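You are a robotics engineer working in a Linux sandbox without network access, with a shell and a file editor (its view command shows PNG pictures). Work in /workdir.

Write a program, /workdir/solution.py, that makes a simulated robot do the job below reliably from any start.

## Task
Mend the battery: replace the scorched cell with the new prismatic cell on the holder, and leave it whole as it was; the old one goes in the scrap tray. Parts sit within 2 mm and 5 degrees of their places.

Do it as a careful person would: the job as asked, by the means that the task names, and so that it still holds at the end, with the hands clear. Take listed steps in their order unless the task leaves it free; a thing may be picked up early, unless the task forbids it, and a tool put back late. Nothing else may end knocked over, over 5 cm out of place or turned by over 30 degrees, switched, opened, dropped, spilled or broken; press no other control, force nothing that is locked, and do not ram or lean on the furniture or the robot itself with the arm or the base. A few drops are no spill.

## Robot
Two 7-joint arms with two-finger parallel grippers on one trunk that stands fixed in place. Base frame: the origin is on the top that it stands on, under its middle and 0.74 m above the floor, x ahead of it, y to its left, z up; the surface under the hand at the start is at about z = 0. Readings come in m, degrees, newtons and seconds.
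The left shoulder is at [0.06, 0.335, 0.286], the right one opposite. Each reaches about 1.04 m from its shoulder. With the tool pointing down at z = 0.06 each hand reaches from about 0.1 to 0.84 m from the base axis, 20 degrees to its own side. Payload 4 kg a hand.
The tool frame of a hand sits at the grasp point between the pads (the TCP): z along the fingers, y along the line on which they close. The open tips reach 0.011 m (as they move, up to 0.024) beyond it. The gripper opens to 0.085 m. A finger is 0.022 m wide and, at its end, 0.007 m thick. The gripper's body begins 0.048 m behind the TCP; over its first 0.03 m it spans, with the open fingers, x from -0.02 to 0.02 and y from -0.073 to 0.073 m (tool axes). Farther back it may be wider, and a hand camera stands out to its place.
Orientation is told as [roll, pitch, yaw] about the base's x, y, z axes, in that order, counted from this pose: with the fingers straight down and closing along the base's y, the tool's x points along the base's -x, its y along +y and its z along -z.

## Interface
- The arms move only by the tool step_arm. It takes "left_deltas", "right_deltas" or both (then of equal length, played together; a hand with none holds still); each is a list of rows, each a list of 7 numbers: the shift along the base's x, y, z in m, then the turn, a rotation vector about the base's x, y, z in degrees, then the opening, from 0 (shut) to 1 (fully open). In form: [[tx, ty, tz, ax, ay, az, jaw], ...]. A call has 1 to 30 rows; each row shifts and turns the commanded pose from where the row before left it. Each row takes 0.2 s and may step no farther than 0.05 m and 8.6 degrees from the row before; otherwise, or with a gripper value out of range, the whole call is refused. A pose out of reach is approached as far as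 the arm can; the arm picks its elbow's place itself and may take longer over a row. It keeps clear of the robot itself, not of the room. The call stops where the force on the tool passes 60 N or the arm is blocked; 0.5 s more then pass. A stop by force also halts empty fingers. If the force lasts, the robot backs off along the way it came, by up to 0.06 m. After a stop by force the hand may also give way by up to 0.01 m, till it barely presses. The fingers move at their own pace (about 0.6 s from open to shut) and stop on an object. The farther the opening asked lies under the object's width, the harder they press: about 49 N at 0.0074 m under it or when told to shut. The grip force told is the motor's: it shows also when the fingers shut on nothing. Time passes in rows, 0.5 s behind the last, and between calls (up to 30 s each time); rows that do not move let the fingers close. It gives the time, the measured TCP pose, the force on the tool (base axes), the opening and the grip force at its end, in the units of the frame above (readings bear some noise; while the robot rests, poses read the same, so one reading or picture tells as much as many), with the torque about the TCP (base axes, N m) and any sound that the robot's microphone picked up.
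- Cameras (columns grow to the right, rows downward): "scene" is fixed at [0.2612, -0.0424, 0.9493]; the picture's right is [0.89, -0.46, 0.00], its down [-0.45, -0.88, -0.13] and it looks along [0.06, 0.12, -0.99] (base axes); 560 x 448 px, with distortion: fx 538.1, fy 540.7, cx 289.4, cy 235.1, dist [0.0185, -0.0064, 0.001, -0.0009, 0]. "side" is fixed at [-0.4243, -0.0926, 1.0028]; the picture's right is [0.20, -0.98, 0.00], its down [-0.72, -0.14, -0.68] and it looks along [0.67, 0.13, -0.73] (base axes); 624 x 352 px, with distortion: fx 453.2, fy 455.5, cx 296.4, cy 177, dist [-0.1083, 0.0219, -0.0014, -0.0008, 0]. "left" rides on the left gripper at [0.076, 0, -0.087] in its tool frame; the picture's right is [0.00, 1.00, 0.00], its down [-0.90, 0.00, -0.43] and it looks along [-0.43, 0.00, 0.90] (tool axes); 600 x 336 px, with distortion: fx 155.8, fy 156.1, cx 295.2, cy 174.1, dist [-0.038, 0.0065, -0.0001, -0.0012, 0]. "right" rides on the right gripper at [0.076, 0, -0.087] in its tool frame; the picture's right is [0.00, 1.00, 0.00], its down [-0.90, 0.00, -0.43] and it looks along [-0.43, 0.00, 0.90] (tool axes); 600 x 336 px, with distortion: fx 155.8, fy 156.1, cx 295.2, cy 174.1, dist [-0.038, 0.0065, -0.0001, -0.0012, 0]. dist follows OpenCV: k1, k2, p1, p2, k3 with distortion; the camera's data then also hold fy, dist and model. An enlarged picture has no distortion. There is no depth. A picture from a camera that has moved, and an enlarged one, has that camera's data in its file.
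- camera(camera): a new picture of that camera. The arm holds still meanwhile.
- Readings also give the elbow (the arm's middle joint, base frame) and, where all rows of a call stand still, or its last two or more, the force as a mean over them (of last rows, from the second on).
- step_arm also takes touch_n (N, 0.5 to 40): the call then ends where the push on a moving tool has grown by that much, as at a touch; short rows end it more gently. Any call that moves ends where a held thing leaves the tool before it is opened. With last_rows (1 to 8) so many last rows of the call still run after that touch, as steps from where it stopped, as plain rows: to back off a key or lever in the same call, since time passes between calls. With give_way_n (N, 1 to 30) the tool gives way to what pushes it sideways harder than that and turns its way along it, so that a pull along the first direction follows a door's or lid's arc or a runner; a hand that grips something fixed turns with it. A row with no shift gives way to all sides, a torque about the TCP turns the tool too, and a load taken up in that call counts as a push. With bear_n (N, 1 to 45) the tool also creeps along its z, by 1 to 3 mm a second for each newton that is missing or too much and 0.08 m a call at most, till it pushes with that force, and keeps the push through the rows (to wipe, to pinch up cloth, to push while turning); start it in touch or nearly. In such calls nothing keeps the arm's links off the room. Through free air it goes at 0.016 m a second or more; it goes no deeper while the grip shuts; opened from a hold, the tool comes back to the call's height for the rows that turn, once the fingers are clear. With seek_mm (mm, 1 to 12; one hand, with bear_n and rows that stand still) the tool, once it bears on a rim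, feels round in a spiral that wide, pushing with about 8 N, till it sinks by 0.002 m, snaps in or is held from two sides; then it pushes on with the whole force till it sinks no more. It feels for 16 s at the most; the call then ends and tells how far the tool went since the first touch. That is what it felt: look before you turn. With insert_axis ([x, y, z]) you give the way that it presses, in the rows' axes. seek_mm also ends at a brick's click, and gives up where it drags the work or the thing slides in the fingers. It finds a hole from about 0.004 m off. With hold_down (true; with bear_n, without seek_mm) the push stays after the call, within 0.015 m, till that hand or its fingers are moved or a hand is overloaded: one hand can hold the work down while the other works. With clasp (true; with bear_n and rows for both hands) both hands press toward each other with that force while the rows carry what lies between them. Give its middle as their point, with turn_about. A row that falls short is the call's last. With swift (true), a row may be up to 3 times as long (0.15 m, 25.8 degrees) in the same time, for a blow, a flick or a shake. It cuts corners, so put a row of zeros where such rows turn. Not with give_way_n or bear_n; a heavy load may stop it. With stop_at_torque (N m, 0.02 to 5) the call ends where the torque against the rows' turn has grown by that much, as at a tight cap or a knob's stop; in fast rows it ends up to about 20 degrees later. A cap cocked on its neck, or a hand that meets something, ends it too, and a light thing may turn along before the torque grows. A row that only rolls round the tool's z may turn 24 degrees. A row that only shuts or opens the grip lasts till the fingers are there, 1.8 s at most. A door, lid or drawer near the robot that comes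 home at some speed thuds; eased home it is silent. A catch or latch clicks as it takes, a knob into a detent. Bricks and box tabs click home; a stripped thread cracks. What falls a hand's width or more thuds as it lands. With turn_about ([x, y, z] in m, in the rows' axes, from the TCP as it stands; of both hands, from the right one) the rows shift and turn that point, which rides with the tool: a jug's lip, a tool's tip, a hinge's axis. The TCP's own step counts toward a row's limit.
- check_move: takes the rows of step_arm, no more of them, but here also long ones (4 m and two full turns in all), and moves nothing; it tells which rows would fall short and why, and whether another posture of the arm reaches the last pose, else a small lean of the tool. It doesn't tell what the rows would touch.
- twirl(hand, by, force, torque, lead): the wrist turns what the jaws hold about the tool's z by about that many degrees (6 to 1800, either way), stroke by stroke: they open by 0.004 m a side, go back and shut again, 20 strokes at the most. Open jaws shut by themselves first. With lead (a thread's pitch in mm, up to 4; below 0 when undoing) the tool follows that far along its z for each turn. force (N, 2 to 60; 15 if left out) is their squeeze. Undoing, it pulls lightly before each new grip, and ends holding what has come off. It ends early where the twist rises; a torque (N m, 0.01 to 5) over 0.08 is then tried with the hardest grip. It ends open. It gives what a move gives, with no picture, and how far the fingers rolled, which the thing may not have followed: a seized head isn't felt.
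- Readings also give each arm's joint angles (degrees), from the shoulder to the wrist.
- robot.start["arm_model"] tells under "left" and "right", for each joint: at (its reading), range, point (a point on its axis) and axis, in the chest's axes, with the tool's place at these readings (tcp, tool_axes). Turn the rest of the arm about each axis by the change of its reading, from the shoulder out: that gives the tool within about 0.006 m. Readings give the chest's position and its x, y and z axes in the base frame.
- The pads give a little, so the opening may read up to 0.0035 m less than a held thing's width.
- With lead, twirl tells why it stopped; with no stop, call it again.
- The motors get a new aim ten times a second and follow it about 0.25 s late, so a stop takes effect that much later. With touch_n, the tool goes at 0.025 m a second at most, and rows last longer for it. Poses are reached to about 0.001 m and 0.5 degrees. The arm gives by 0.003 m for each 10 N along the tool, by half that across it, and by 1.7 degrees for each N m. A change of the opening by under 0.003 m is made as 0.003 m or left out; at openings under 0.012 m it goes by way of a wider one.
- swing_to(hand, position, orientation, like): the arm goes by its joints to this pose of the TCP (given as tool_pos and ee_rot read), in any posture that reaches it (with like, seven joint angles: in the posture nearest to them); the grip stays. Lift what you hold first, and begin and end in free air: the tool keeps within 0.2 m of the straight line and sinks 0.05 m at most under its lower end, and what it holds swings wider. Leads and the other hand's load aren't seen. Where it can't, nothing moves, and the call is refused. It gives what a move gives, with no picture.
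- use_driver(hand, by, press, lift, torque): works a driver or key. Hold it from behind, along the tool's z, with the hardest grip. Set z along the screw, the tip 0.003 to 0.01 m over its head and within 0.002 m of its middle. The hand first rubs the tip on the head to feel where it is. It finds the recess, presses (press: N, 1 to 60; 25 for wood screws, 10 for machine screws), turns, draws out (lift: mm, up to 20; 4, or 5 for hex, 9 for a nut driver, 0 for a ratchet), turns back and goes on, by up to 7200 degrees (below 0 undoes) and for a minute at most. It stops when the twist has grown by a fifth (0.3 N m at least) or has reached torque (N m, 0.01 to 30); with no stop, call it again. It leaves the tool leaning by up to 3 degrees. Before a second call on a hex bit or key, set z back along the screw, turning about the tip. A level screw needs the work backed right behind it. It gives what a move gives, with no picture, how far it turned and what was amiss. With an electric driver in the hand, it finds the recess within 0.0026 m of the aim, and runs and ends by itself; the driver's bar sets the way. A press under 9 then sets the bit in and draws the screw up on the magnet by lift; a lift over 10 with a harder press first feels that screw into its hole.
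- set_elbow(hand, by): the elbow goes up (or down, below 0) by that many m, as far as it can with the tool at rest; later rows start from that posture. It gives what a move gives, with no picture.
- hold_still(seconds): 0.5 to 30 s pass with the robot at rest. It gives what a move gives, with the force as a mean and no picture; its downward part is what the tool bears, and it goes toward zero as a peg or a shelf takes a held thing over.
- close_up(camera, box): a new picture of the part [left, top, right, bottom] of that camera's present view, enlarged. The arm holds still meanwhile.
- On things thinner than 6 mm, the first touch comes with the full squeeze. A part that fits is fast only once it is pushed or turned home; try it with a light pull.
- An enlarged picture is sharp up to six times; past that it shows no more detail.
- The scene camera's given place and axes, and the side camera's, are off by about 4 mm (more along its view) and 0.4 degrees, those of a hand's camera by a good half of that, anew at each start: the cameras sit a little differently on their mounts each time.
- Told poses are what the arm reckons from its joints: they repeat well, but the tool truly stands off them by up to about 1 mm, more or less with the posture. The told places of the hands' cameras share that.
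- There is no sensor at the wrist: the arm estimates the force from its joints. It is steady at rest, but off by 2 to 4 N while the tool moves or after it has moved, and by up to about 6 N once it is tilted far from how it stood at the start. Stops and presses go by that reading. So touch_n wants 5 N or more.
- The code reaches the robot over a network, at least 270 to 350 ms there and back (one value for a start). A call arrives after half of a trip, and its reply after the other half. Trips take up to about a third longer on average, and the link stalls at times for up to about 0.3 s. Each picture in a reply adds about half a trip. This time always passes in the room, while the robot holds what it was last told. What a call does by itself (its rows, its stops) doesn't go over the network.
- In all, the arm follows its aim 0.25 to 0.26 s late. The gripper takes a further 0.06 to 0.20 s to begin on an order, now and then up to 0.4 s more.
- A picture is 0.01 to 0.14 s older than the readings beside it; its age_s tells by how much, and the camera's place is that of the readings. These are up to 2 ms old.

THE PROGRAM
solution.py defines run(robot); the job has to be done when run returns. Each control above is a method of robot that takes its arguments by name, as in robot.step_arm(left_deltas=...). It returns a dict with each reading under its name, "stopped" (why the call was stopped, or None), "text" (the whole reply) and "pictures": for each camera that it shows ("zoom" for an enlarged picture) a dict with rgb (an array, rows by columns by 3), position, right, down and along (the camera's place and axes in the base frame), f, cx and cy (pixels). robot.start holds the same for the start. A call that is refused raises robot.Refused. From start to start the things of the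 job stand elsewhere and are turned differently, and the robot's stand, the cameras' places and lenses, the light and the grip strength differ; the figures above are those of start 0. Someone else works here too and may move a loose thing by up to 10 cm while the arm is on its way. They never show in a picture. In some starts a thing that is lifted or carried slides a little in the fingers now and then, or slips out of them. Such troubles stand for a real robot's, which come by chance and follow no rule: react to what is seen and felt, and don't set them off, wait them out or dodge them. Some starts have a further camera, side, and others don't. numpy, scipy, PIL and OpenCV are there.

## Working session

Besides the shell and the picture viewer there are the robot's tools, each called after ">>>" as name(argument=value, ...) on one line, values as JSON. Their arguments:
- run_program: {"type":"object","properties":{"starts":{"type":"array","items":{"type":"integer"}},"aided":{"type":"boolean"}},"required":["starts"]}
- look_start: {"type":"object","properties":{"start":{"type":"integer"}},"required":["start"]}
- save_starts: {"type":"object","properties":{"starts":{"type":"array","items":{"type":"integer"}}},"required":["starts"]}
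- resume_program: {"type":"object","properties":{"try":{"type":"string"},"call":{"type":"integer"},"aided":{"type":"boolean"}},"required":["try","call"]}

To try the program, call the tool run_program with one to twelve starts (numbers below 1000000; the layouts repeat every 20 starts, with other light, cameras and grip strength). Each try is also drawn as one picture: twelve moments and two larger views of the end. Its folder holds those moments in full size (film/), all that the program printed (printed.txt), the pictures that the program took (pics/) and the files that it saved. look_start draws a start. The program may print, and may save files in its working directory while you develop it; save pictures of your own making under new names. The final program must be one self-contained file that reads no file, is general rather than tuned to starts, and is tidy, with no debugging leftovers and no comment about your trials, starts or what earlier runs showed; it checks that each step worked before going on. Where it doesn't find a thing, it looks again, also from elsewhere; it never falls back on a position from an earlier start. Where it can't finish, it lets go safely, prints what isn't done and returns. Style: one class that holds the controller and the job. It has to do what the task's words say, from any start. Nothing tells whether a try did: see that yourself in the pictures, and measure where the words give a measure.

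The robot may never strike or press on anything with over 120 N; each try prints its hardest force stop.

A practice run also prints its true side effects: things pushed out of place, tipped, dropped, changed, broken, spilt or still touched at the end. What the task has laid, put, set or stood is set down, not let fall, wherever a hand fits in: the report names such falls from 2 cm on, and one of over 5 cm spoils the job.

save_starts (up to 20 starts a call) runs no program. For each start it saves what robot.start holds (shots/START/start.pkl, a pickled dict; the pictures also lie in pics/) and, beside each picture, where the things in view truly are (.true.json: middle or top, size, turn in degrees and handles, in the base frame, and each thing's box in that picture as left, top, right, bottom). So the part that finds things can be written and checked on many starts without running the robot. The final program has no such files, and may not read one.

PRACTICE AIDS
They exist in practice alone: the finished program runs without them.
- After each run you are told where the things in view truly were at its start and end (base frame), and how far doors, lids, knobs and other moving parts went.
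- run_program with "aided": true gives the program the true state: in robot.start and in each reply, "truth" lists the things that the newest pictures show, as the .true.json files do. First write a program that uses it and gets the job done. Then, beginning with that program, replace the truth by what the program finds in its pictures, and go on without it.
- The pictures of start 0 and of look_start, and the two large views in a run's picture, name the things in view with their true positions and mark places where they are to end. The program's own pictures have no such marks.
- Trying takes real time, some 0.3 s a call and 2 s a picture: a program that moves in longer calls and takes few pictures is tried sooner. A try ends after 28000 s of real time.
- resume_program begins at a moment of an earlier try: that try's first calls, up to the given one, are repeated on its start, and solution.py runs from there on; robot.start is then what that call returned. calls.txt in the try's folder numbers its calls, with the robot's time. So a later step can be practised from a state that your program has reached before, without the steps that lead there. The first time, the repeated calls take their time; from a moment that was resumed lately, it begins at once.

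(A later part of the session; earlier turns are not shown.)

```bash
cd /workdir && sed -n 322,496p src/a_head.py
```

```text
MAP_PLACES = (MAP_ORIGIN[:2] + MAP_PITCH * grid(*map(np.arange, MAP_SHAPE[:2]))).reshape(*MAP_SHAPE[:2], 2)


def fingertips(tool, opening):
    """The corners at the ends of the fingers."""
    return carry(tool, grid([-0.011, 0.011], [-opening / 2 - 0.007, opening / 2 + 0.007], [tip_reach(opening)]))


def arm_model(start, hand):
    """An arm's joints as twists in the base frame, with the tool's pose at the told joint angles."""
    told = start["arm_model"][hand]
    chest, tool = pose(start["chest position"]), pose(told["tcp"])
    chest[:3, :3], tool[:3, :3] = np.transpose(start["chest axes"]), np.transpose(told["tool_axes"])
    points, axes = carry(chest, told["point"]), told["axis"] @ chest[:3, :3].T
    axes /= np.linalg.norm(axes, axis=1, keepdims=True)
    twists = np.zeros((7, 4, 4))
    twists[:, :3, :3], twists[:, :3, 3] = np.cross(np.eye(3), axes[:, None]), np.cross(points, axes)
    tool = chest @ tool
    tool[:3, :3] = Rotation.from_matrix(tool[:3, :3]).as_matrix()
    foot = np.c_[beads(points[0] * (1, 1, 0), points[1], 9), [0.049] * 7 + [0.058, 0.062]]
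    return {"at": np.array(told["at"]), "range": np.array(told["range"]), "twists": twists, "tool": tool,
            "points": points, "axes": axes, "foot": foot}


def forward(arm, joints):
    """Tool poses, joint points and joint axes for rows of joint angles."""
    angles = np.radians(joints - arm["at"])[..., None, None]
    frames = np.eye(4) + np.sin(angles) * arm["twists"] + (1 - np.cos(angles)) * (arm["twists"] @ arm["twists"])
    for joint in range(1, 7):
        frames[:, joint] = frames[:, joint - 1] @ frames[:, joint]
    points = (frames[..., :3, :3] @ arm["points"][..., None])[..., 0] + frames[..., :3, 3]
    return frames[:, 6] @ arm["tool"], points, (frames[..., :3, :3] @ arm["axes"][..., None])[..., 0]


def solve(arm, joints, targets, rounds):
    """The nearest joint angles that bring the tool to the targets, and which of them are usable."""
    for _ in range(rounds):
        tools, points, axes = forward(arm, joints)
        turns = Rotation.from_matrix(targets[..., :3, :3] @ np.swapaxes(tools[:, :3, :3], 1, 2)).as_rotvec()
        error = np.hstack([targets[..., :3, 3] - tools[:, :3, 3], 0.3 * turns])
        rates = np.concatenate([np.cross(axes, tools[:, None, :3, 3] - points), 0.3 * axes], 2)
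        stiffness = np.swapaxes(rates, 1, 2) @ rates + 1e-4 * np.eye(6)
        step = (rates @ np.linalg.solve(stiffness, error[..., None]))[..., 0]
        joints = joints + np.degrees(step / np.maximum(1, 2 * np.abs(step).max(1, keepdims=True)))
    slack = np.minimum(joints - arm["range"][:, 0], arm["range"][:, 1] - joints)
    usable = (np.linalg.norm(error, axis=1) < 0.002) & (slack.min(1) > 4)
    return joints, usable & (joints[:, 3] > 22) & (np.abs(joints[:, 5]) > 12)


def follow(arm, joints, path):
    """The postures that each row of joint angles runs through along a path, and which get through."""
    postures, usable = [], True
    for target in path:
        last = joints
        joints, reached = solve(arm, joints, target, 3)
        usable &= reached & (np.abs(joints - last).max(1) < 16)
        postures.append(joints)
    return np.stack(postures, 1), usable


def some_postures(arm, count, swivel):
    """Elbow-up postures all round the shoulder, with the tool about straight down."""
    low, high = np.array([(-170, -15, -swivel, 60, -swivel / 3, 0, -170), (170, 50, swivel, 130, swivel / 3, 0, 170)])
    joints = np.random.default_rng(0).uniform(low, high, (count, 7))
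    joints[:, 5] = np.clip(180 - joints[:, 1] - joints[:, 3], 25, 105)
    return joints


def arm_balls(arm, joints, tool_balls):
    """For each posture the balls on an arm: first those of the tool, then forearm and upper arm."""
    tools, points, axes = forward(arm, joints)
    shoulder, elbow, wrist = points[:, 1], points[:, 3], points[:, 5]
    centres = [carry(tools, tool_balls[:, :3]), beads(wrist - 0.022 * axes[:, 5], wrist + 0.022 * axes[:, 5], 2),
               beads(wrist, elbow, 9)[:, 1:-1], beads(elbow - 0.025 * axes[:, 3], elbow + 0.025 * axes[:, 3], 2),
               beads(elbow, shoulder, 10)[:, 1:-1]]
    radii = np.r_[tool_balls[:, 3], [0.043] * 2, [0.05] * 7, [0.052] * 2, [0.06] * 8]
    return np.dstack([np.concatenate(centres, 1), np.broadcast_to(radii, (len(joints), len(radii)))])


def ball_gaps(balls, others):
    """The gap from each ball to the nearest of the others."""
    gaps = cdist(balls[..., :3].reshape(-1, 3), others[:, :3]) - others[:, 3]
    return gaps.min(1).reshape(balls.shape[:-1]) - balls[..., 3]


def load_balls(model):
    """Balls that cover the outside of a part, in its own frame."""
    low, high = model["bounds"][0] + 0.008, model["bounds"][1] - 0.008
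    centres = grid(*[np.linspace(a, b, int((b - a) / 0.028) + 2) for a, b in zip(low, high)])
    centres = centres[np.min([box_distance(box, centres) for box in model["boxes"]], axis=0) < 0.006]
    return np.c_[centres, np.full(len(centres), 0.012)]


# ----------------------------------------------------------------------------------- pictures
def colour_labels(rgb):
    hue, saturation, value = cv2.split(cv2.cvtColor(rgb.astype(np.float32), cv2.COLOR_RGB2HSV))
    greenish = (hue > 115) & (hue < 178) & (saturation > 0.24)
    mat = np.percentile(value[greenish], 70) if greenish.mean() > 0.03 else 135.0
    labels = np.full(hue.shape, GREY, np.uint8)
    labels[value < 0.62 * mat] = DARK
    labels[(saturation < 0.24) & (value > 0.85 * mat)] = WHITE
    labels[greenish & (value > 0.47 * mat)] = GREEN
    labels[(hue > 192) & (hue < 290) & (saturation > np.where(hue < 225, 0.45, 0.35)) & (value > 0.3 * mat)] = BLUE
    labels[((hue > 335) | (hue < 11)) & (saturation > 0.5) & (value > 0.4 * mat)] = RED
    labels[(hue >= 11) & (hue < 50) & (saturation > 0.48) & (value > 0.62 * mat)] = ORANGE
    return labels


def project(view, points):
    """Pixels and depths of points; what lies beside or behind the lens goes far off the picture."""
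    local = (points - view["eye"]) @ view["axes"].T
    depth = local[..., 2]
    x, y = (local[..., axis] / np.maximum(depth, 1e-4) for axis in (0, 1))
    square = x * x + y * y
    k1, k2, p1, p2 = view["dist"][:4]
    gain = np.where(square < 9, 1 + k1 * square + k2 * square ** 2, 10)
    x, y = (x * gain + 2 * p1 * x * y + p2 * (square + 2 * x * x),
            y * gain + 2 * p2 * x * y + p1 * (square + 2 * y * y))
    return np.clip(np.stack([x, y], -1) * view["focal"] + view["centre"], -1e4, 1e4), depth


def labels_at(view, points):
    """The colour seen at each point, or -1 where it is off the picture or behind the robot."""
    pixels, depth = project(view, points)
    column, row = (np.rint(pixels[..., axis]).astype(np.int32) for axis in (0, 1))
    height, width = view["labels"].shape
    seen = (column >= 0) & (column < width) & (row >= 0) & (row < height) & (depth > 0)
    column, row = column * seen, row * seen
    return np.where(seen & (view["cover"][row, column] > depth), view["labels"][row, column].astype(np.int8), -1)


def outline_in(view, points):
    return cv2.convexHull(np.rint(project(view, points)[0]).astype(np.int32))


def explained(view, model, where):
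    """A view in which a known thing hides what is behind it, and its own colours are raised by KNOWN."""
    points, normals = carry(where, model["spots"][:, :3]), model["spots"][:, 3:6] @ where[:3, :3].T
    pixels, depths = project(view, points)
    shown = np.flatnonzero((((view["eye"] - points) * normals).sum(1) > 0) & (depths > 0.02))
    expected, cover = np.full_like(view["labels"], GREEN), np.full_like(view["cover"], 9)
    for index in shown[np.argsort(-depths[shown])]:
        pixel, size = np.rint(pixels[index]).astype(int).tolist(), round(view["focal"][0] * 0.004 / depths[index])
        cv2.circle(expected, pixel, size, model["spots"][index, 6], -1)
        cv2.circle(cover, pixel, size, depths[index] + 0.006, -1)
    labels = view["labels"].copy()
    for colour in set(model["spots"][:, 6]):
        labels[(cv2.dilate((expected == colour).astype(np.uint8), np.ones((5, 5))) > 0) & (labels == colour)] += KNOWN
    return dict(view, labels=labels, cover=np.minimum(view["cover"], cover))


def agreements():
    """How well a label that is seen (column; the last is for unseen) speaks for a colour of a model (row)."""
    table = np.c_[1.2 * np.eye(KNOWN) - 0.2, 1.2 * np.eye(KNOWN) - 1, np.zeros(KNOWN)]
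    table[:, GREEN], table[WHITE, GREY], table[GREY, [GREY, WHITE, DARK]] = -1, 0, 0.7
    return table


def match_scores(model, poses, views, count, surroundings=1.0):
    """How well the model's colours, and the bare mat round it, fit the pictures at each pose."""
    rng, table = np.random.default_rng(0), agreements()
    spots = model["spots"][rng.permutation(len(model["spots"]))[:count]]
    low, high = model["bounds"]
    halo = rng.uniform(low - 0.03, high + 0.03, (20 * count, 3))
    gap = box_distance(model["bounds"], halo)
    halo = halo[(gap > 0.004) & (gap < 0.016)][:count // 2]
    total, weight = np.zeros(len(poses)), np.zeros(len(poses))
    for view in views:
        eye = carry(inverse(poses), view["eye"][None])
        sight = eye - spots[:, :3]
        facing = np.maximum((sight * spots[:, 3:6]).sum(-1) / np.linalg.norm(sight, axis=-1), 1e-9)
        seen = labels_at(view, carry(poses, spots[:, :3]))
        inner = (table[spots[:, 6].astype(int), seen] * facing).sum(1) / facing.sum(1)
        shown = ((seen >= 0) * facing).sum(1) / facing.sum(1)
        around = labels_at(view, carry(poses, halo))
```

```bash
cd /workdir && cat src/b_core.py
```

```text
# ------------------------------------------------------------------------- controller and job
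class Setback(Exception):
    """A step did not go as it should."""


Way = collections.namedtuple("Way", "cost hand poses postures opening near load")
Grip = collections.namedtuple("Grip", "tool held width opening cost")


def top_grips(name, fitted):
    """Grips on the handle or the upper end of an upright part; their tool poses are in the part's frame."""
    height, width, opening = WORK_GRIPS[name]
    leans = (0, 15, -15, 30, -30) + (45, -45, 60, -60) * (not fitted)
    for lean, flip in itertools.product((0, 12, -12) if fitted and "cell" in name else leans, (pose(), FLIP)):
        tool = flip @ pose((0, 0, height), pitch=lean) @ DOWN
        if "cell" not in name:
            tool = raised(tool, MODELS[name]["boxes"][0, 1, 2] + 0.002 - fingertips(tool, width)[:, 2].min())
        yield Grip(tool, inverse(tool), width, opening, 1.2 * abs(lean))


def side_grips(name, where):
    """Grips across the body of a part, however it lies: at its middle or near an end, deep or by the fingertips."""
    body = MODELS[name]["boxes"][0]
    sizes, corners = body[1] - body[0], carry(where, box_corners(MODELS[name]["bounds"]))
    for axis, side in itertools.product(np.flatnonzero((sizes > 0.01) & (sizes < 0.07)), (1, -1)):
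        across, width = side * where[:3, axis], sizes[axis]
        if abs(across[2]) > 0.7:
            continue
        ahead = np.cross(across, (0, 0, 1)) / np.linalg.norm(across[:2])
        ends = np.diag(sizes / 2 - 0.014)[(sizes > 0.04) & (np.arange(3) != axis)]
        for offset, lean in itertools.product((np.zeros(3), *ends, *-ends), (0, 20, -20, 35, -35, 50, -50, 62, -62)):
            frame = pose(carry(where, body + offset).mean(0))
            frame[:3, :3] = np.c_[ahead, across, np.cross(ahead, across)]
            deep = frame @ pose(pitch=lean) @ DOWN
            deep = backed(deep, max(-carry(inverse(deep), corners)[:, 2].min() - 0.028, 0))
            deep = raised(deep, max(0.003 - fingertips(deep, width)[:, 2].min(), 0))
            depths = np.arange(0.004, 0.05, 0.002)
            depths = depths[box_distance(body, carry(inverse(where) @ deep, grid([0], [0], tip_reach(width) - depths))) < 0]
            for back in [0] * len(depths[:1]) + [depth - 0.015 for depth in depths[-1:] if depth > 0.021]:
                tool, cost = inverse(where) @ backed(deep, back), 80 + abs(lean) + 800 * (np.linalg.norm(offset) + back)
                yield Grip(tool, inverse(tool), width, min(width + 0.016, FULL_OPENING), cost)


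def scooping_grips(name, where):
    """Grips on a bridge that lies aslant on its back: the closing fingers stand it up on its lower long edge."""
    if name != "bridge" or where[2, 2] > 0 or abs(where[2, 1]) < 0.45:
        return
    middle = carry(where, BRIDGE["boxes"][0]).mean(0)
    floor = max(carry(where, box_corners(BRIDGE["boxes"][0]))[:, 2].min(), 0) * (middle[2] > 0.022)
    frame = pose((*middle[:2], floor), yaw_of(where))
    on_edge = frame @ stood(name, [(0, np.copysign(90, where[2, 1]))])[0]
    for lean, flip in itertools.product((0, 15, -15), (pose(), FLIP)):
        tool = frame @ flip @ pose(pitch=lean) @ DOWN
        tool = backed(tool, (floor + 0.0015 - fingertips(tool, 0.043)[:, 2].min()) / -tool[2, 2])
        yield Grip(inverse(where) @ tool, inverse(tool) @ on_edge, 0.02, 0.064, 80 + 2 * abs(lean))


def cheapest(ways):
    return min((way for way in ways if way), key=lambda way: way.cost, default=None)


class BatteryMender:
    def __init__(self, robot):
        self.robot = robot
        self.state = dict(robot.start)
        self.lenses = robot.start["pictures"]
        self.arms = {hand: arm_model(robot.start, hand) for hand in HANDS}
        self.waypoints = {hand: self.make_waypoints(self.arms[hand]) for hand in HANDS}
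        self.eyes = {hand: (np.array(HAND_EYE), self.lens_axes(self.lenses[hand]) @ self.tool(hand)[:3, :3])
                     for hand in HANDS}
        self.jaw = dict.fromkeys(HANDS, 1.0)
        self.load = dict.fromkeys(HANDS)
        self.holder = None
        self.hold_exit = None
        self.setbacks = 0
        self.chance = np.random.default_rng(0)
        self.sounds = []
        self.nudge = np.zeros(3)
        self.last_seen = {}
        self.fallen = set()
        self.cell_is_tight = False
        self.things = {}
        self.fitted = {"lid", "bridge"}
        self.pocket = None
        self.models = {}
        self.seats = {"lid": LID_SEAT, "bridge": BRIDGE_SEAT}
        self.room = None
        self.bench = None
        self.elbow_room = None

    # ---- readings
    def tool(self, hand):
        return pose(self.state[hand + "_tool_pos"], *self.state[hand + "_ee_rot"][::-1]) @ DOWN

    def joints(self, hand):
        return np.array([self.state[hand + "_joint angles"]], float)

    def opening(self, hand):
        return self.state[hand + "_opening"]

    def upward_force(self, hand):
        return self.state[hand + "_force"][2]

    def heard(self, sound):
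        return any(sound in line for line in self.sounds)

    def call(self, control, **arguments):
        try:
            self.state.update(getattr(self.robot, control)(**arguments))
        except self.robot.Refused as refusal:
            raise Setback(f"{control} was refused: {refusal}") from refusal
        self.sounds += [line for line in self.state["text"].splitlines() if line.startswith("heard")]
        return self.state["stopped"]

    # ---- what is in the way
    def model(self, name):
        """The model of a part, or of the battery with what is now fitted to it."""
        if name != "battery":
            return MODELS[name]
        key = (self.pocket, *sorted(self.fitted))
        if key not in self.models:
            cells = [(MODELS["new cell"], seat) for index, seat in enumerate(POCKETS)
                     if index != self.pocket and "lid" not in self.fitted]
            parts = [(MODELS[part], self.seats[part]) for part in self.fitted
                     if part == "lid" or "lid" not in self.fitted]
            self.models[key] = joined(WHITE, CASE, *cells, *parts)
        return self.models[key]

    def tool_balls(self, opening, load):
        """The balls on a load, if any, and on a hand, in the tool frame."""
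        if not load:
            return hand_balls(opening)
        extra = load_balls(self.model(load[0]))
        return np.vstack([np.c_[carry(load[1], extra[:, :3]), extra[:, 3]], hand_balls(opening)])

    def balls(self, hand, joints=None, opening=None, load=None):
        """The balls on an arm; left out, its posture, opening and load are the present ones."""
        if opening is None:
            opening, load = self.opening(hand), self.load[hand]
        return arm_balls(self.arms[hand], self.joints(hand) if joints is None else joints, self.tool_balls(opening, load))

    def gaps_to_things(self, centres, radii, near, on_robot):
        """For balls, of which the last so many are on the robot and the rest on a load, the gaps to all but the arms.

        What is named in near may be all but touched by the robot, and met by the load.
        """
        leeway = np.where(np.arange(centres.shape[1])[::-1] < on_robot, 0.004, 1.0)
        gaps = np.minimum(centres[..., 2] + leeway * bool(near), self.room_distance(centres))
        for box in MAST_BOXES:
            gaps = np.minimum(gaps, box_distance(box, centres) - 0.004)
        for name, where in self.things.items():
            local, model = carry(inverse(where), centres), self.model(name)
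            distances = box_distance(model["bounds"], local)
            close = distances < radii + 0.03
            solids = model.get("solids", model["boxes"])
            distances[close] = np.min([box_distance(box, local[close]) for box in solids], axis=0)
            gaps = np.minimum(gaps, distances + leeway * (name in near))
        return gaps - radii

    def clearance(self, hand, balls, other_arm, near=()):
        """For each posture and ball of an arm its gap to the room, the things and the robot."""
        gaps = self.gaps_to_things(balls[..., :3], balls[..., 3], near, HAND_BALL_COUNT + LINK_BALL_COUNT)
        gaps = np.minimum(gaps, ball_gaps(balls, np.vstack([MAST_BALLS, self.arms[OTHER[hand]]["foot"], other_arm])) - 0.004)
        wrist = slice(2 - LINK_BALL_COUNT)
        gaps[:, wrist] = np.minimum(gaps[:, wrist], ball_gaps(balls[:, wrist], self.arms[hand]["foot"]) - 0.004)
        return gaps

    def room_distance(self, points):
        if self.room is None:
            return np.maximum(points[..., 2] - SURVEY_FLOOR, 0.22 - points[..., 0])
        cells = np.moveaxis((points - MAP_ORIGIN) / MAP_PITCH, -1, 0)
        return ndimage.map_coordinates(self.room, cells, order=1, mode="nearest")

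    def is_clear(self, hand, joints):
        """Whether a run of postures keeps well clear, or at least as clear as its ends are."""
        gaps = self.clearance(hand, self.balls(hand, joints), self.balls(OTHER[hand])[0]).min(1)
        steps = np.arange(len(gaps))
        wanted = np.minimum(TRAVEL_GAP, np.minimum(gaps[0] + 0.0005 * steps, gaps[-1] + 0.0005 * steps[::-1]))
        return np.all(gaps > wanted - 0.002)

    # ---- planning
    @staticmethod
    def make_waypoints(arm):
        joints = some_postures(arm, 700, 55)
        tools = forward(arm, joints)[0]
        level = np.array([pose(tool[:3, 3], yaw_of(tool @ DOWN)) @ DOWN for tool in tools])
        joints, usable = solve(arm, joints, level, 8)
        return joints[usable & (tools[:, 2, 3] > 0.22) & (tools[:, 2, 3] < 0.52)]

    def ways(self, hand, poses, opening, near=(), load=None, other_arm=NO_BALLS):
        """The ways in which an arm can lead its tool through some poses, the likely best first."""
        arm, path = self.arms[hand], line_through(poses)
        spans = np.linalg.norm(carry(path, [(0, 0, -0.31)])[:, 0] - arm["points"][1], axis=1)
        if spans.min() < 0.24 or spans.max() > 0.73:
            return
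        balls = self.tool_balls(opening, load)
        if self.gaps_to_things(carry(path, balls[:, :3]), balls[:, 3], near, HAND_BALL_COUNT).min() < WORK_GAP:
            return
        seeds = some_postures(arm, 600, 100)
        misses = np.linalg.norm((forward(arm, seeds)[0] - poses[0])[:, :3, [0, 3]] * (0.15, 1), axis=(1, 2))
        joints, usable = solve(arm, np.vstack([self.joints(hand), seeds[np.argsort(misses)[:40]]]), poses[0], 14)
        if not usable.any():
            return
        postures, usable = follow(arm, joints[usable], path)
        postures = postures[usable]
        slack = np.minimum(postures - arm["range"][:, 0], arm["range"][:, 1] - postures).min((1, 2))
        elbows = forward(arm, postures[:, 0])[1][:, 3, 2]
        costs = (0.15 * np.linalg.norm((postures[:, 0] - self.joints(hand)) * JOINT_WEIGHTS, axis=1)
                 + 2 * np.maximum(20 - slack, 0) + 100 * np.maximum(0.6 - elbows, 0))
        tried, whim = [], 20 * min(self.setbacks, 3) * self.chance.random()
        for index in np.argsort(costs):
            if any(np.abs(postures[index, 0] - other).max() < 12 for other in tried):
                continue
            tried.append(postures[index, 0])
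            gaps = self.clearance(hand, self.balls(hand, postures[index], opening, load), other_arm, near)
            if gaps[:, :-LINK_BALL_COUNT].min() < WORK_GAP:
                return
            if gaps.min() > WORK_GAP:
                cost = costs[index] + whim + 3000 * max(0.012 - gaps.min(), 0)
                yield Way(cost, hand, poses, postures[index], opening, near, load)

    def plan(self, *arguments, **options):
        """The best of the first few ways through some poses, if there is any."""
        return cheapest(itertools.islice(self.ways(*arguments, **options), 3))

    def route(self, hand, goal):
        """Postures by which an arm gets to a goal on straight lines in joint space, if there are any."""
        ends, arm = np.vstack([self.joints(hand), goal]), self.arms[hand]
        nearby = self.chance.normal(ends[:, None], 8 / JOINT_WEIGHTS, (2, 50, 7)).reshape(-1, 7)
        nearby = nearby[np.all((nearby > arm["range"][:, 0] + 5) & (nearby < arm["range"][:, 1] - 5), axis=1)]
        waypoints = np.vstack([self.waypoints[hand], nearby[(nearby[:, 3] > 22) & (np.abs(nearby[:, 5]) > 12)]])
        free = self.clearance(hand, self.balls(hand, waypoints), self.balls(OTHER[hand])[0]).min(1) > TRAVEL_GAP
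        nodes = np.vstack([ends, waypoints[free]])
        lengths = cdist(nodes * JOINT_WEIGHTS, nodes * JOINT_WEIGHTS)
        costs, checked = lengths + 0.002 * lengths ** 2 + 25, set()
        for _ in range(900):
            before = dijkstra(costs, indices=1, return_predecessors=True)[1]
            if before[0] < 0:
                break
            chain = [0]
            while chain[-1] != 1:
                chain.append(before[chain[-1]])
            for leg in set(zip(chain, chain[1:])) - checked:
                if not self.is_clear(hand, beads(*nodes[list(leg)], int(lengths[leg] / 2) + 2)):
                    costs[leg] = costs[leg[::-1]] = 0
                    break
                checked.add(leg)
            else:
                return nodes[chain]
        return None

    # ---- moving
    def rows(self, hand, rows, **options):
        """Send rows of shifts and turns; tells why they were stopped, if they were."""
        rows = [[*map(float, row), self.jaw[hand]] for row in rows]
        for first in range(0, len(rows), 30):
            stopped = self.call("step_arm", **{hand + "_deltas": rows[first:first + 30]}, **options)
            self.check_load(hand)
            if stopped:
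                return stopped
        return None

    def move(self, hand, poses, stride=0.03, **options):
        """Lead the tool in straight lines through some poses."""
        path = line_through([self.tool(hand), *poses], stride, 7.0)
        steps = [[*(b[:3, 3] - a[:3, 3]), *turn_between(a, b)] for a, b in zip(path, path[1:])]
        stopped = self.rows(hand, steps + [np.zeros(6)] * ("touch_n" not in options), **options)
        if stopped and "touch_n" not in options:
            raise Setback(f"the {hand} arm was stopped: {stopped}")
        if not stopped and apart(self.tool(hand), poses[-1])[0] > 0.02:
            raise Setback(f"the {hand} arm fell short")
        return stopped

    def settle_at(self, hand, target):
        """Move to a pose and take out what is left of the error."""
        for _ in range(3):
            self.move(hand, [target], 0.02)
            distance, angle = apart(self.tool(hand), target)
            if distance < 0.0004 and angle < 0.3:
                return

    def set_jaw(self, hand, opening):
        self.jaw[hand] = min(opening / FULL_OPENING, 1.0)
        self.call("step_arm", **{hand + "_deltas": [[0, 0, 0, 0, 0, 0, self.jaw[hand]]] * 2})

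    def swing(self, hand, nodes):
        """Go by the joints, in hops short enough to stay on the checked route."""
        for first, second in zip(nodes, nodes[1:]):
            hops = beads(first, second, int(np.abs((second - first) * JOINT_WEIGHTS).max() / 30) + 2)[1:]
            for joints, tool in zip(hops, forward(self.arms[hand], hops)[0]):
                angles = Rotation.from_matrix((tool @ DOWN)[:3, :3]).as_euler("xyz", degrees=True)
                stopped = self.call("swing_to", hand=hand, position=tool[:3, 3].tolist(),
                                    orientation=angles.tolist(), like=joints.tolist())
                self.check_load(hand)
                if stopped:
                    raise Setback(f"the {hand} arm was stopped: {stopped}")

    def make_way(self, hand, balls, gap=0.05):
        """Take an arm away from where the other one is going to be; tells whether it could."""
        balls, waypoints = balls.reshape(-1, 4), self.waypoints[hand]
        if hand == self.holder or ball_gaps(self.balls(hand), balls).min() > gap:
            return True
        own, tools = self.balls(hand, waypoints), forward(self.arms[hand], waypoints)[0]
        free = self.clearance(hand, own, self.balls(OTHER[hand])[0]).min(1) > TRAVEL_GAP
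        room = ball_gaps(own[:, ::3], balls[::3]).min(1)
        costs = np.linalg.norm((waypoints - self.joints(hand)) * JOINT_WEIGHTS, axis=1) - 1500 * np.minimum(room, 0.2)
        costs += 2000 * (np.maximum(0.1 - tools[:, 0, 3], 0) + np.maximum(0.1 - SIDES[hand] * tools[:, 1, 3], 0))
        best = np.where(free, costs, np.inf).argmin()
        return self.travel(hand, tools[best], waypoints[best], lambda joints: np.abs(joints - waypoints[best]).max() < 25)

    def travel(self, hand, target, posture, will_do):
        """Bring the tool to a target, straight if that ends in a posture that will do; tells whether it could."""
        now = self.tool(hand)
        for height in (max(now[2, 3], target[2, 3]), 0.22, 0.3, 0.38):
            corners = [raised(end, max(height - end[2, 3], 0)) for end in (now, target)] + [target]
            postures, usable = follow(self.arms[hand], self.joints(hand), line_through([now, *corners]))
            if usable[0] and will_do(postures[0, -1]) and self.is_clear(hand, postures[0]):
                self.move(hand, corners)
                if will_do(self.joints(hand)[0]):
                    return True
                break
        nodes = self.route(hand, posture)
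        if nodes is not None:
            self.swing(hand, nodes)
            self.move(hand, [target])
        return nodes is not None

    def begin(self, way):
        """Bring the tool to the first pose of a way, in a posture that gets through the rest of it."""
        hand, path = way.hand, line_through(way.poses)
        passage = self.balls(hand, np.vstack([way.postures[::2], beads(self.joints(hand)[0], way.postures[0], 6)]))
        if not self.make_way(OTHER[hand], passage):
            self.make_way(hand, self.balls(OTHER[hand]), np.inf)
            self.make_way(OTHER[hand], passage)

        def will_do(joints):
            run, usable = follow(self.arms[hand], joints[None], path)
            balls = self.balls(hand, run[0], way.opening, way.load)
            gaps = self.clearance(hand, balls, self.balls(OTHER[hand])[0], way.near)
            return usable[0] and gaps.min() > WORK_GAP - 0.001

        if not self.travel(hand, way.poses[0], way.postures[0], will_do):
            self.make_way(OTHER[hand], passage, np.inf)
            if not self.travel(hand, way.poses[0], way.postures[0], will_do):
                raise Setback(f"the {hand} arm finds no free way")

    def check_load(self, hand):
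        if self.load[hand] and "left the tool" in (self.state["stopped"] or ""):
            self.set_jaw(hand, 0)
        if self.load[hand] and self.opening(hand) < 0.004:
            (name, held), self.load[hand] = self.load[hand], None
            self.last_seen[name] = self.tool(hand) @ held
            self.fallen.add(name)
            raise Setback(f"the {name} slipped out of the {hand} hand")

    # ---- seeing
    @staticmethod
    def lens_axes(picture):
        return np.array([picture["right"], picture["down"], picture["along"]], float)

    def view(self, camera, picture, show_load=False):
        """A picture with its camera's data, its colours and the depth at which the robot covers it."""
        eye, axes = np.array(picture["position"], float), self.lens_axes(picture)
        if camera in HANDS:
            tool = self.tool(camera)
            eye, axes = carry(tool, [self.eyes[camera][0]])[0], self.eyes[camera][1] @ tool[:3, :3].T
        smooth = cv2.GaussianBlur(picture["rgb"].astype(np.float32), (0, 0), 0.7)
        view = {"eye": eye, "axes": axes, "focal": np.array([picture["f"], picture.get("fy", picture["f"])]),
                "centre": np.array([picture["cx"], picture["cy"]]), "dist": picture.get("dist", np.zeros(5)),
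                "smooth": smooth, "labels": colour_labels(smooth), "cover": np.full(smooth.shape[:2], 9, np.float32)}
        balls = [MAST_BALLS] + [self.arms[hand]["foot"] for hand in HANDS]
        balls = np.vstack(balls + [self.balls(hand, opening=self.opening(hand))[0] for hand in HANDS])
        pixels, depths = project(view, balls[:, :3])
        for index in np.argsort(-depths):
            if depths[index] > balls[index, 3] + 0.015 and np.abs(pixels[index]).max() < 3000:
                size = view["focal"][0] * balls[index, 3] / depths[index]
                cv2.circle(view["cover"], np.rint(pixels[index]).astype(int).tolist(), int(size), depths[index], -1)
        for hand in HANDS:
            if self.load[hand] and not show_load:
                name, where = self.load[hand][0], self.tool(hand) @ self.load[hand][1]
                for box in MODELS[name]["boxes"]:
                    corners = carry(where, box_corners(box + [[-0.003], [0.003]]))
                    if project(view, corners)[1].min() > 0.01:
                        cv2.fillConvexPoly(view["cover"], outline_in(view, corners), project(view, corners)[1].min())
        return view

    def picture(self, camera):
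        self.call("camera", camera=camera)
        return self.view(camera, self.state["pictures"][camera])

    def close_up(self, hand, points, show_load=False):
        """An enlarged view of some points from a hand's camera."""
        lens, (eye, axes) = self.lenses[hand], self.eyes[hand]
        wide = {"eye": eye, "axes": axes, "focal": lens["f"], "centre": (lens["cx"], lens["cy"]), "dist": np.zeros(5)}
        pixels = project(wide, carry(inverse(self.tool(hand)), points))[0]
        size = np.array(lens["rgb"].shape[1::-1])
        low, high = np.clip(pixels.min(0), 0, size), np.clip(pixels.max(0), 0, size)
        half = size * min(max(*(high - low) / size, 0.2), 1) / 2
        middle = np.clip((low + high) / 2, half, size - half)
        self.call("close_up", camera=hand, box=np.r_[middle - half, middle + half].astype(int).tolist())
        return self.view(hand, self.state["pictures"]["zoom"], show_load)

    def calibrate(self, hand):
        """Find where a hand's camera truly sits, from its own fingers."""
        views, openings = [], []
        for opening in (0.5 * FULL_OPENING, FULL_OPENING):
            self.set_jaw(hand, opening)
            pads = grid([0.011], [-opening / 2 - 0.02, opening / 2 + 0.02], [-0.025, 0.04])
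            view = self.close_up(hand, carry(self.tool(hand), pads))
            views.append(dict(view, eye=self.eyes[hand][0], axes=self.eyes[hand][1]))
            openings.append(self.opening(hand))
        self.eyes[hand] = self.eyes[hand][0] + eye_error(views, openings), self.eyes[hand][1]
```

```bash
cd /workdir && cat src/c_look.py
```

```text
    def visit(self, hands, targets):
        """Take one of some empty hands to the best of some poses; gives the hand, if any could get there."""
        way = cheapest(self.plan(hand, [target], self.opening(hand))
                       for hand in hands if not self.load[hand] for target in targets)
        if way:
            self.begin(way)
        return way and way.hand

    def views_from(self, stands):
        """Pictures from the fixed cameras and from each empty hand at some stands (x, outward y, turn)."""
        views = []
        for (hand, side), (x, y, yaw) in itertools.product(SIDES.items(), stands):
            if self.visit([hand], [pose((x, side * y, SURVEY_HEIGHT), -side * yaw) @ DOWN]):
                views.append(self.picture(hand))
        return views + [self.picture(camera) for camera in self.lenses if camera not in HANDS]

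    def find_things(self, views):
        """Look for the things of the job among all that stands on the mat; gives the heights seen."""
        heights, solid = carve(views)
        depth = ndimage.distance_transform_edt((heights > 0) & bench_of(heights)) * MAP_PITCH
        places, self.things = np.dstack([MAP_PLACES, np.zeros(heights.shape)]), {}
        unclaimed = heights < 20
        for name in ("battery", "tray", "holder", "new cell"):
            model = self.model(name)
            size = np.ptp(model["bounds"], axis=0)
            fits = unclaimed & (depth > size[:2].min() / 2 - 0.012) & (heights * MAP_PITCH > size[2] / 2)
            found = search(model, [pose()], views, places[fits])
            if found and found[0][0] > LEAST_SCORE[name]:
                self.things[name] = found[0][1]
                if name == "battery":
                    unclaimed &= box_distance(model["bounds"], carry(inverse(found[0][1]), places)) > 0.005
        return heights, solid

    def map_room(self, heights, solid):
        """Distances to all that is neither the robot nor a thing of the job; round the mat stand walls."""
        bench, places = bench_of(heights), np.dstack([MAP_PLACES, np.full(heights.shape, 0.01)])
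        shoulders = np.min([np.linalg.norm(MAP_PLACES - arm["points"][0, :2], axis=2) for arm in self.arms.values()], 0)
        known = (shoulders < 0.17) | (box_distance(np.array([(-0.4, -0.08, 0), (0.1, 0.08, 1)]), places) < 0.03)
        for name, where in self.things.items():
            known |= box_distance(self.model(name)["bounds"], carry(inverse(where), places)) < 0.025
        blobs = ndimage.label((heights > 0) & ndimage.binary_erosion(bench, iterations=2) & ~known)[0]
        foreign = (np.bincount(blobs.ravel()) > 3)[blobs] & (blobs > 0)
        levels = np.arange(MAP_SHAPE[2])
        taken = foreign[..., None] & (levels < heights[..., None])
        overhang = ndimage.maximum_filter(taken[..., :MAP_TALLEST], (17, 17, 1)) & solid
        overhang &= ndimage.binary_dilation(foreign)[..., None]
        taken[..., 13:MAP_TALLEST] |= overhang[..., 13:]
        taken[~bench & (shoulders > 0.25)] = True
        self.room = (ndimage.distance_transform_edt(~taken) * MAP_PITCH - MAP_PITCH / 2).astype(np.float32)
        self.bench = bench & ~ndimage.binary_erosion(foreign, iterations=2)
        unseen = (shoulders < 0.13) | (np.linalg.norm(MAP_PLACES, axis=2) < 0.12) | (MAP_PLACES[..., 0] < 0.02)
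        self.elbow_room = ndimage.distance_transform_edt(bench & ~foreign & ~unseen) * MAP_PITCH

    def survey(self):
        """Raise the hands, calibrate their cameras and take stock of the bench."""
        views = [self.picture(camera) for camera in self.lenses if camera not in HANDS]
        for hand in HANDS:
            now = self.tool(hand)
            inward = 0.08 * (self.arms[hand]["points"][1] - now[:3, 3]) * (not self.setbacks)
            self.move(hand, [shifted(now, (*inward[:2], max(SURVEY_HEIGHT - now[2, 3], 0)))])
            self.calibrate(hand)
            views.append(self.picture(hand))
        for stands in SURVEY_STANDS:
            views += self.views_from(stands)
            heights, solid = self.find_things(views)
            if missing := {"battery", "tray", "new cell"} - set(self.things):
                self.things = {}
            else:
                return self.map_room(heights, solid)
        raise Setback("found no " + " and no ".join(sorted(missing)))

    def where(self, name):
        return self.things["battery"] @ self.seats[name] if name in self.fitted else self.things[name]

    def middle(self, name):
        return carry(self.where(name), self.model(name)["bounds"]).mean(0)

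    def gaps_round(self, name, where):
        """The gap from a loose part at a pose to each of the other things."""
        balls = carry(where, load_balls(self.model(name))[:, :3])
        return {other: box_distance(self.model(other)["bounds"], carry(inverse(place), balls)).min() - 0.008
                for other, place in self.things.items() if other != name}

    def neighbours(self, name, gap, where=None):
        """The other things that a loose one lies on, in or close to."""
        gaps = self.gaps_round(name, self.things[name] if where is None else where)
        return tuple(other for other in gaps if gaps[other] < gap)

    def close_up_of(self, hand, name, where, show_load=False):
        around = self.model(name)["bounds"] + [[-0.018], [0.018]]
        return self.close_up(hand, carry(where, box_corners(around)), show_load)

    def among_things(self, name, views):
        """Views in which to look for a loose part, with the other things accounted for."""
        for other, where in self.things.items():
            if name in WORK_GRIPS and other not in (name, "tray"):
                views = [explained(view, self.model(other), where) for view in views]
        return views

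    def solid_points(self, name):
        """Points of the battery that cannot lie inside a loose part; the lid is hollow."""
        if name not in WORK_GRIPS or name == "lid":
            return np.zeros((0, 3))
        points = self.model("battery")["spots"][:, :3]
        if self.pocket is not None:
            points = points[np.any(np.abs(points - POCKETS[self.pocket][:3, 3])[:, :2] > (0.013, 0.027), axis=1)]
        return carry(self.things["battery"], points)

    def measure(self, name, level, leaning, views):
        """The pose of a thing in close views, from guesses that keep their tilt and others; None if it isn't there."""
        model, fits = self.model(name), []
        for index, guess in enumerate(level + leaning):
            spin, leans = np.abs(guess[:3, :3].T), index >= len(level)
            leeway = [0.005] * 3 + [6] * 3 if leans else np.r_[spin @ (0.005, 0.005, 0.002), spin @ (0.02, 0.02, 5)]
            where, share, hits = fit_edges(model, guess, views, leeway)
            score = match_scores(model, where[None], views, 400, 0)[0]
            twin = {"new cell": "old cell", "old cell": "new cell"}.get(name)
            mistaken = twin and match_scores(MODELS[twin], where[None], views, 400, 0)[0] > score + 0.03
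            sunk = sinking(model, where[None], self.solid_points(name))[0] > 0.004
            if share > LEAST_SHARE + 0.1 * leans and score > LEAST_AGREEMENT and not mistaken and not sunk:
                fits.append((np.log(hits) + share / 2 + score - 0.15 * leans, where))
        return ranked(fits)[0][1] if fits else None

    def measure_near(self, name, guess, view):
        model, views = self.model(name), self.among_things(name, [view])
        twins = [guess]
        if "cell" in name and tilt_of(guess) > 20:
            twins = look_alikes(model, guess)
        elif "cell" in name or name == "bridge" or (name == "battery" and self.fitted == {"bridge"} and self.pocket is None):
            twins.append(guess @ FLIP)
        polished = ranked(polish(model, twin, views) for twin in twins)[0][1]
        level = [polished] + [guess] * int(apart(polished, guess)[1] < 90)
        may_lean = name in WORK_GRIPS and (not is_level(guess) or self.neighbours(name, 0.006, guess))
        if not may_lean:
            return self.measure(name, level, [], views)
        rate = free_rating(model, views, carry(guess, model["bounds"]).mean(0), self.solid_points(name))
        return self.measure(name, level, [level[-1], tumble(model, polished, rate)[1]], views)

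    def sight(self, hand, name):
        """Measure a thing from where the hand is; gives the view, or None and forgets it if it isn't there."""
        guess = self.last_seen[name] = self.things[name]
        view = self.close_up_of(hand, name, guess)
        where = self.measure_near(name, guess, view)
        if where is None:
            del self.things[name]
            return None
        if name == "battery" and apart(where, guess)[1] > 90:
            self.seats["lid"] = FLIP @ self.seats["lid"]
        self.things[name] = where
        return view

    def look(self, hand, name):
        view = self.sight(hand, name)
        if view is None:
            raise Setback(f"the {name} is not where it was")
        return view

    def look_at_load(self, hand):
        """Measure how a part lies in the fingers, since it may have slid or turned in them."""
        name, held = self.load[hand]
        tool = self.tool(hand)
        where = fit_in_hand(MODELS[name], tool, held, self.close_up_of(hand, name, tool @ held, show_load=True))
        if where is not None:
            self.load[hand] = name, inverse(tool) @ where
        return where is not None

    def stand_over(self, name, where, turns=(0, 180, 90, 270)):
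        """Bring an empty hand to where its camera has a good view down on a thing; gives the hand."""
        corners = carry(where, box_corners(self.model(name)["bounds"]))
        for height, aside in ((0.085, 0.04), (0.13, 0.03), (0.17, 0.09)):
            spot = (*corners.mean(0)[:2], corners[:, 2].max() + height)
            stands = [pose(spot, yaw_of(where) + turn) @ pose((aside, 0, 0)) @ DOWN for turn in turns]
            if hand := self.visit(HANDS, stands[:2]) or self.visit(HANDS, stands[2:]):
                if self.opening(hand) < 0.03:
                    self.set_jaw(hand, 0.05)
                return hand
        return None

    def look_at_battery(self):
        hand = self.stand_over("battery", self.things["battery"])
        if not hand:
            raise Setback("no hand can look at the battery")
        return hand

    def is_on_seat(self, name):
        """Whether a part that got away has dropped back on its seat, told by the bright colours of its top."""
        model, seat = MODELS[name], self.things["battery"] @ self.seats[name]
        view = self.close_up_of(self.look_at_battery(), "battery", self.things["battery"])
        if "cell" not in name:
            where = self.measure_near(name, seat, view)
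            return where is not None and apart(where, seat)[0] < 0.004 and tilt_of(where) < 3
        spots = model["spots"][(model["spots"][:, 5] > 0) & (model["spots"][:, 6] == RED)]
        return np.mean(labels_at(view, carry(seat, spots[:, :3])) == RED) > 0.5

    def resting_places(self, name, spot, reach):
        """The points near a spot on which a lost thing may rest: on the bench, in the tray and on other things."""
        near = self.bench & (np.linalg.norm(MAP_PLACES - spot[:2], axis=2) < reach)
        places = np.c_[MAP_PLACES[near], np.zeros(near.sum())]
        for other, where in self.things.items():
            model = self.model(other)
            under = box_distance(model["bounds"], carry(inverse(where), places * (1, 1, 0) + (0, 0, 0.005))) < 0.004
            top = max(carry(where, box_corners(box))[:, 2].max() for box in model["boxes"] if np.ptp(box[:, 1]) > 0.04)
            places[under, 2] = 0.004 if other == "tray" else np.nan if "cell" in other else top
        return places[np.isfinite(places[:, 2]) & ((places[:, 2] == 0) | (name in WORK_GRIPS))]

    def inspect(self, name, guess):
        """Look from two sides at where a lost thing seems to be; gives its pose, if it is there."""
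        model, views, turns = self.model(name), [], (0, 180, 90, 270)
        spot = carry(guess, model["bounds"]).mean(0)
        while len(views) < 2 and (hand := self.stand_over(name, guess, turns)):
            views.append(self.close_up(hand, spot + grid(*[(-0.08, 0.08)] * 2, (-0.02, 0.03))))
            taken = yaw_of(self.tool(hand) @ DOWN) - yaw_of(guess)
            turns = (taken + 100, taken - 100, taken + 160, taken - 60, taken + 60)
        if not views:
            return None
        views = self.among_things(name, views)
        level = search(model, rests(name), views, self.resting_places(name, spot, 0.05))[:6]
        leaning = search_freely(model, views, guess, self.solid_points(name))[:6] if name in WORK_GRIPS else []
        where = self.measure(name, [where for _, where in level], [where for _, where in leaning], views)
        if where is None or name not in WORK_GRIPS:
            return where
        twins = look_alikes(model, where)
        return self.measure(name, twins, [], views) if is_level(where) else self.measure(name, twins[:1], twins, views)

    def find_again(self, name):
        """Search for a thing that has moved or fallen: first round where it was, then all over the bench."""
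        views, last = [self.picture(camera) for camera in self.lenses], self.last_seen[name]
        over_battery = name in self.seats and np.linalg.norm((last - self.things["battery"])[:2, 3]) < 0.08
        if over_battery:
            if self.is_on_seat(name):
                return self.fitted.add(name)
            views += [self.picture(hand) for hand in HANDS]
        for stands, reach in zip(((), *SURVEY_STANDS), (0.25, 0.5, 1.0)):
            views += self.views_from(stands) if stands else []
            places = self.resting_places(name, last[:3, 3], reach)
            found = search(self.model(name), rests(name), self.among_things(name, views), places)
            guesses = [guess for score, guess in found if score > LEAST_SCORE[name] - 0.15]
            if over_battery and not stands:
                guesses.insert(0, raised(self.things["battery"] @ self.seats[name], 0.025))
            elif not stands:
                guesses.insert(1, raised(last, -carry(last, box_corners(self.model(name)["bounds"]))[:, 2].min()))
            while guesses:
                if (where := self.inspect(name, guesses[0])) is not None:
                    self.things[name] = nearer_way_round(where, last) if name in ("battery", "lid") else where
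                    return None
                guesses = [guess for guess in guesses if apart(guess, guesses[0])[0] > 0.07][:2]
        raise Setback(f"cannot find the {name}")
```

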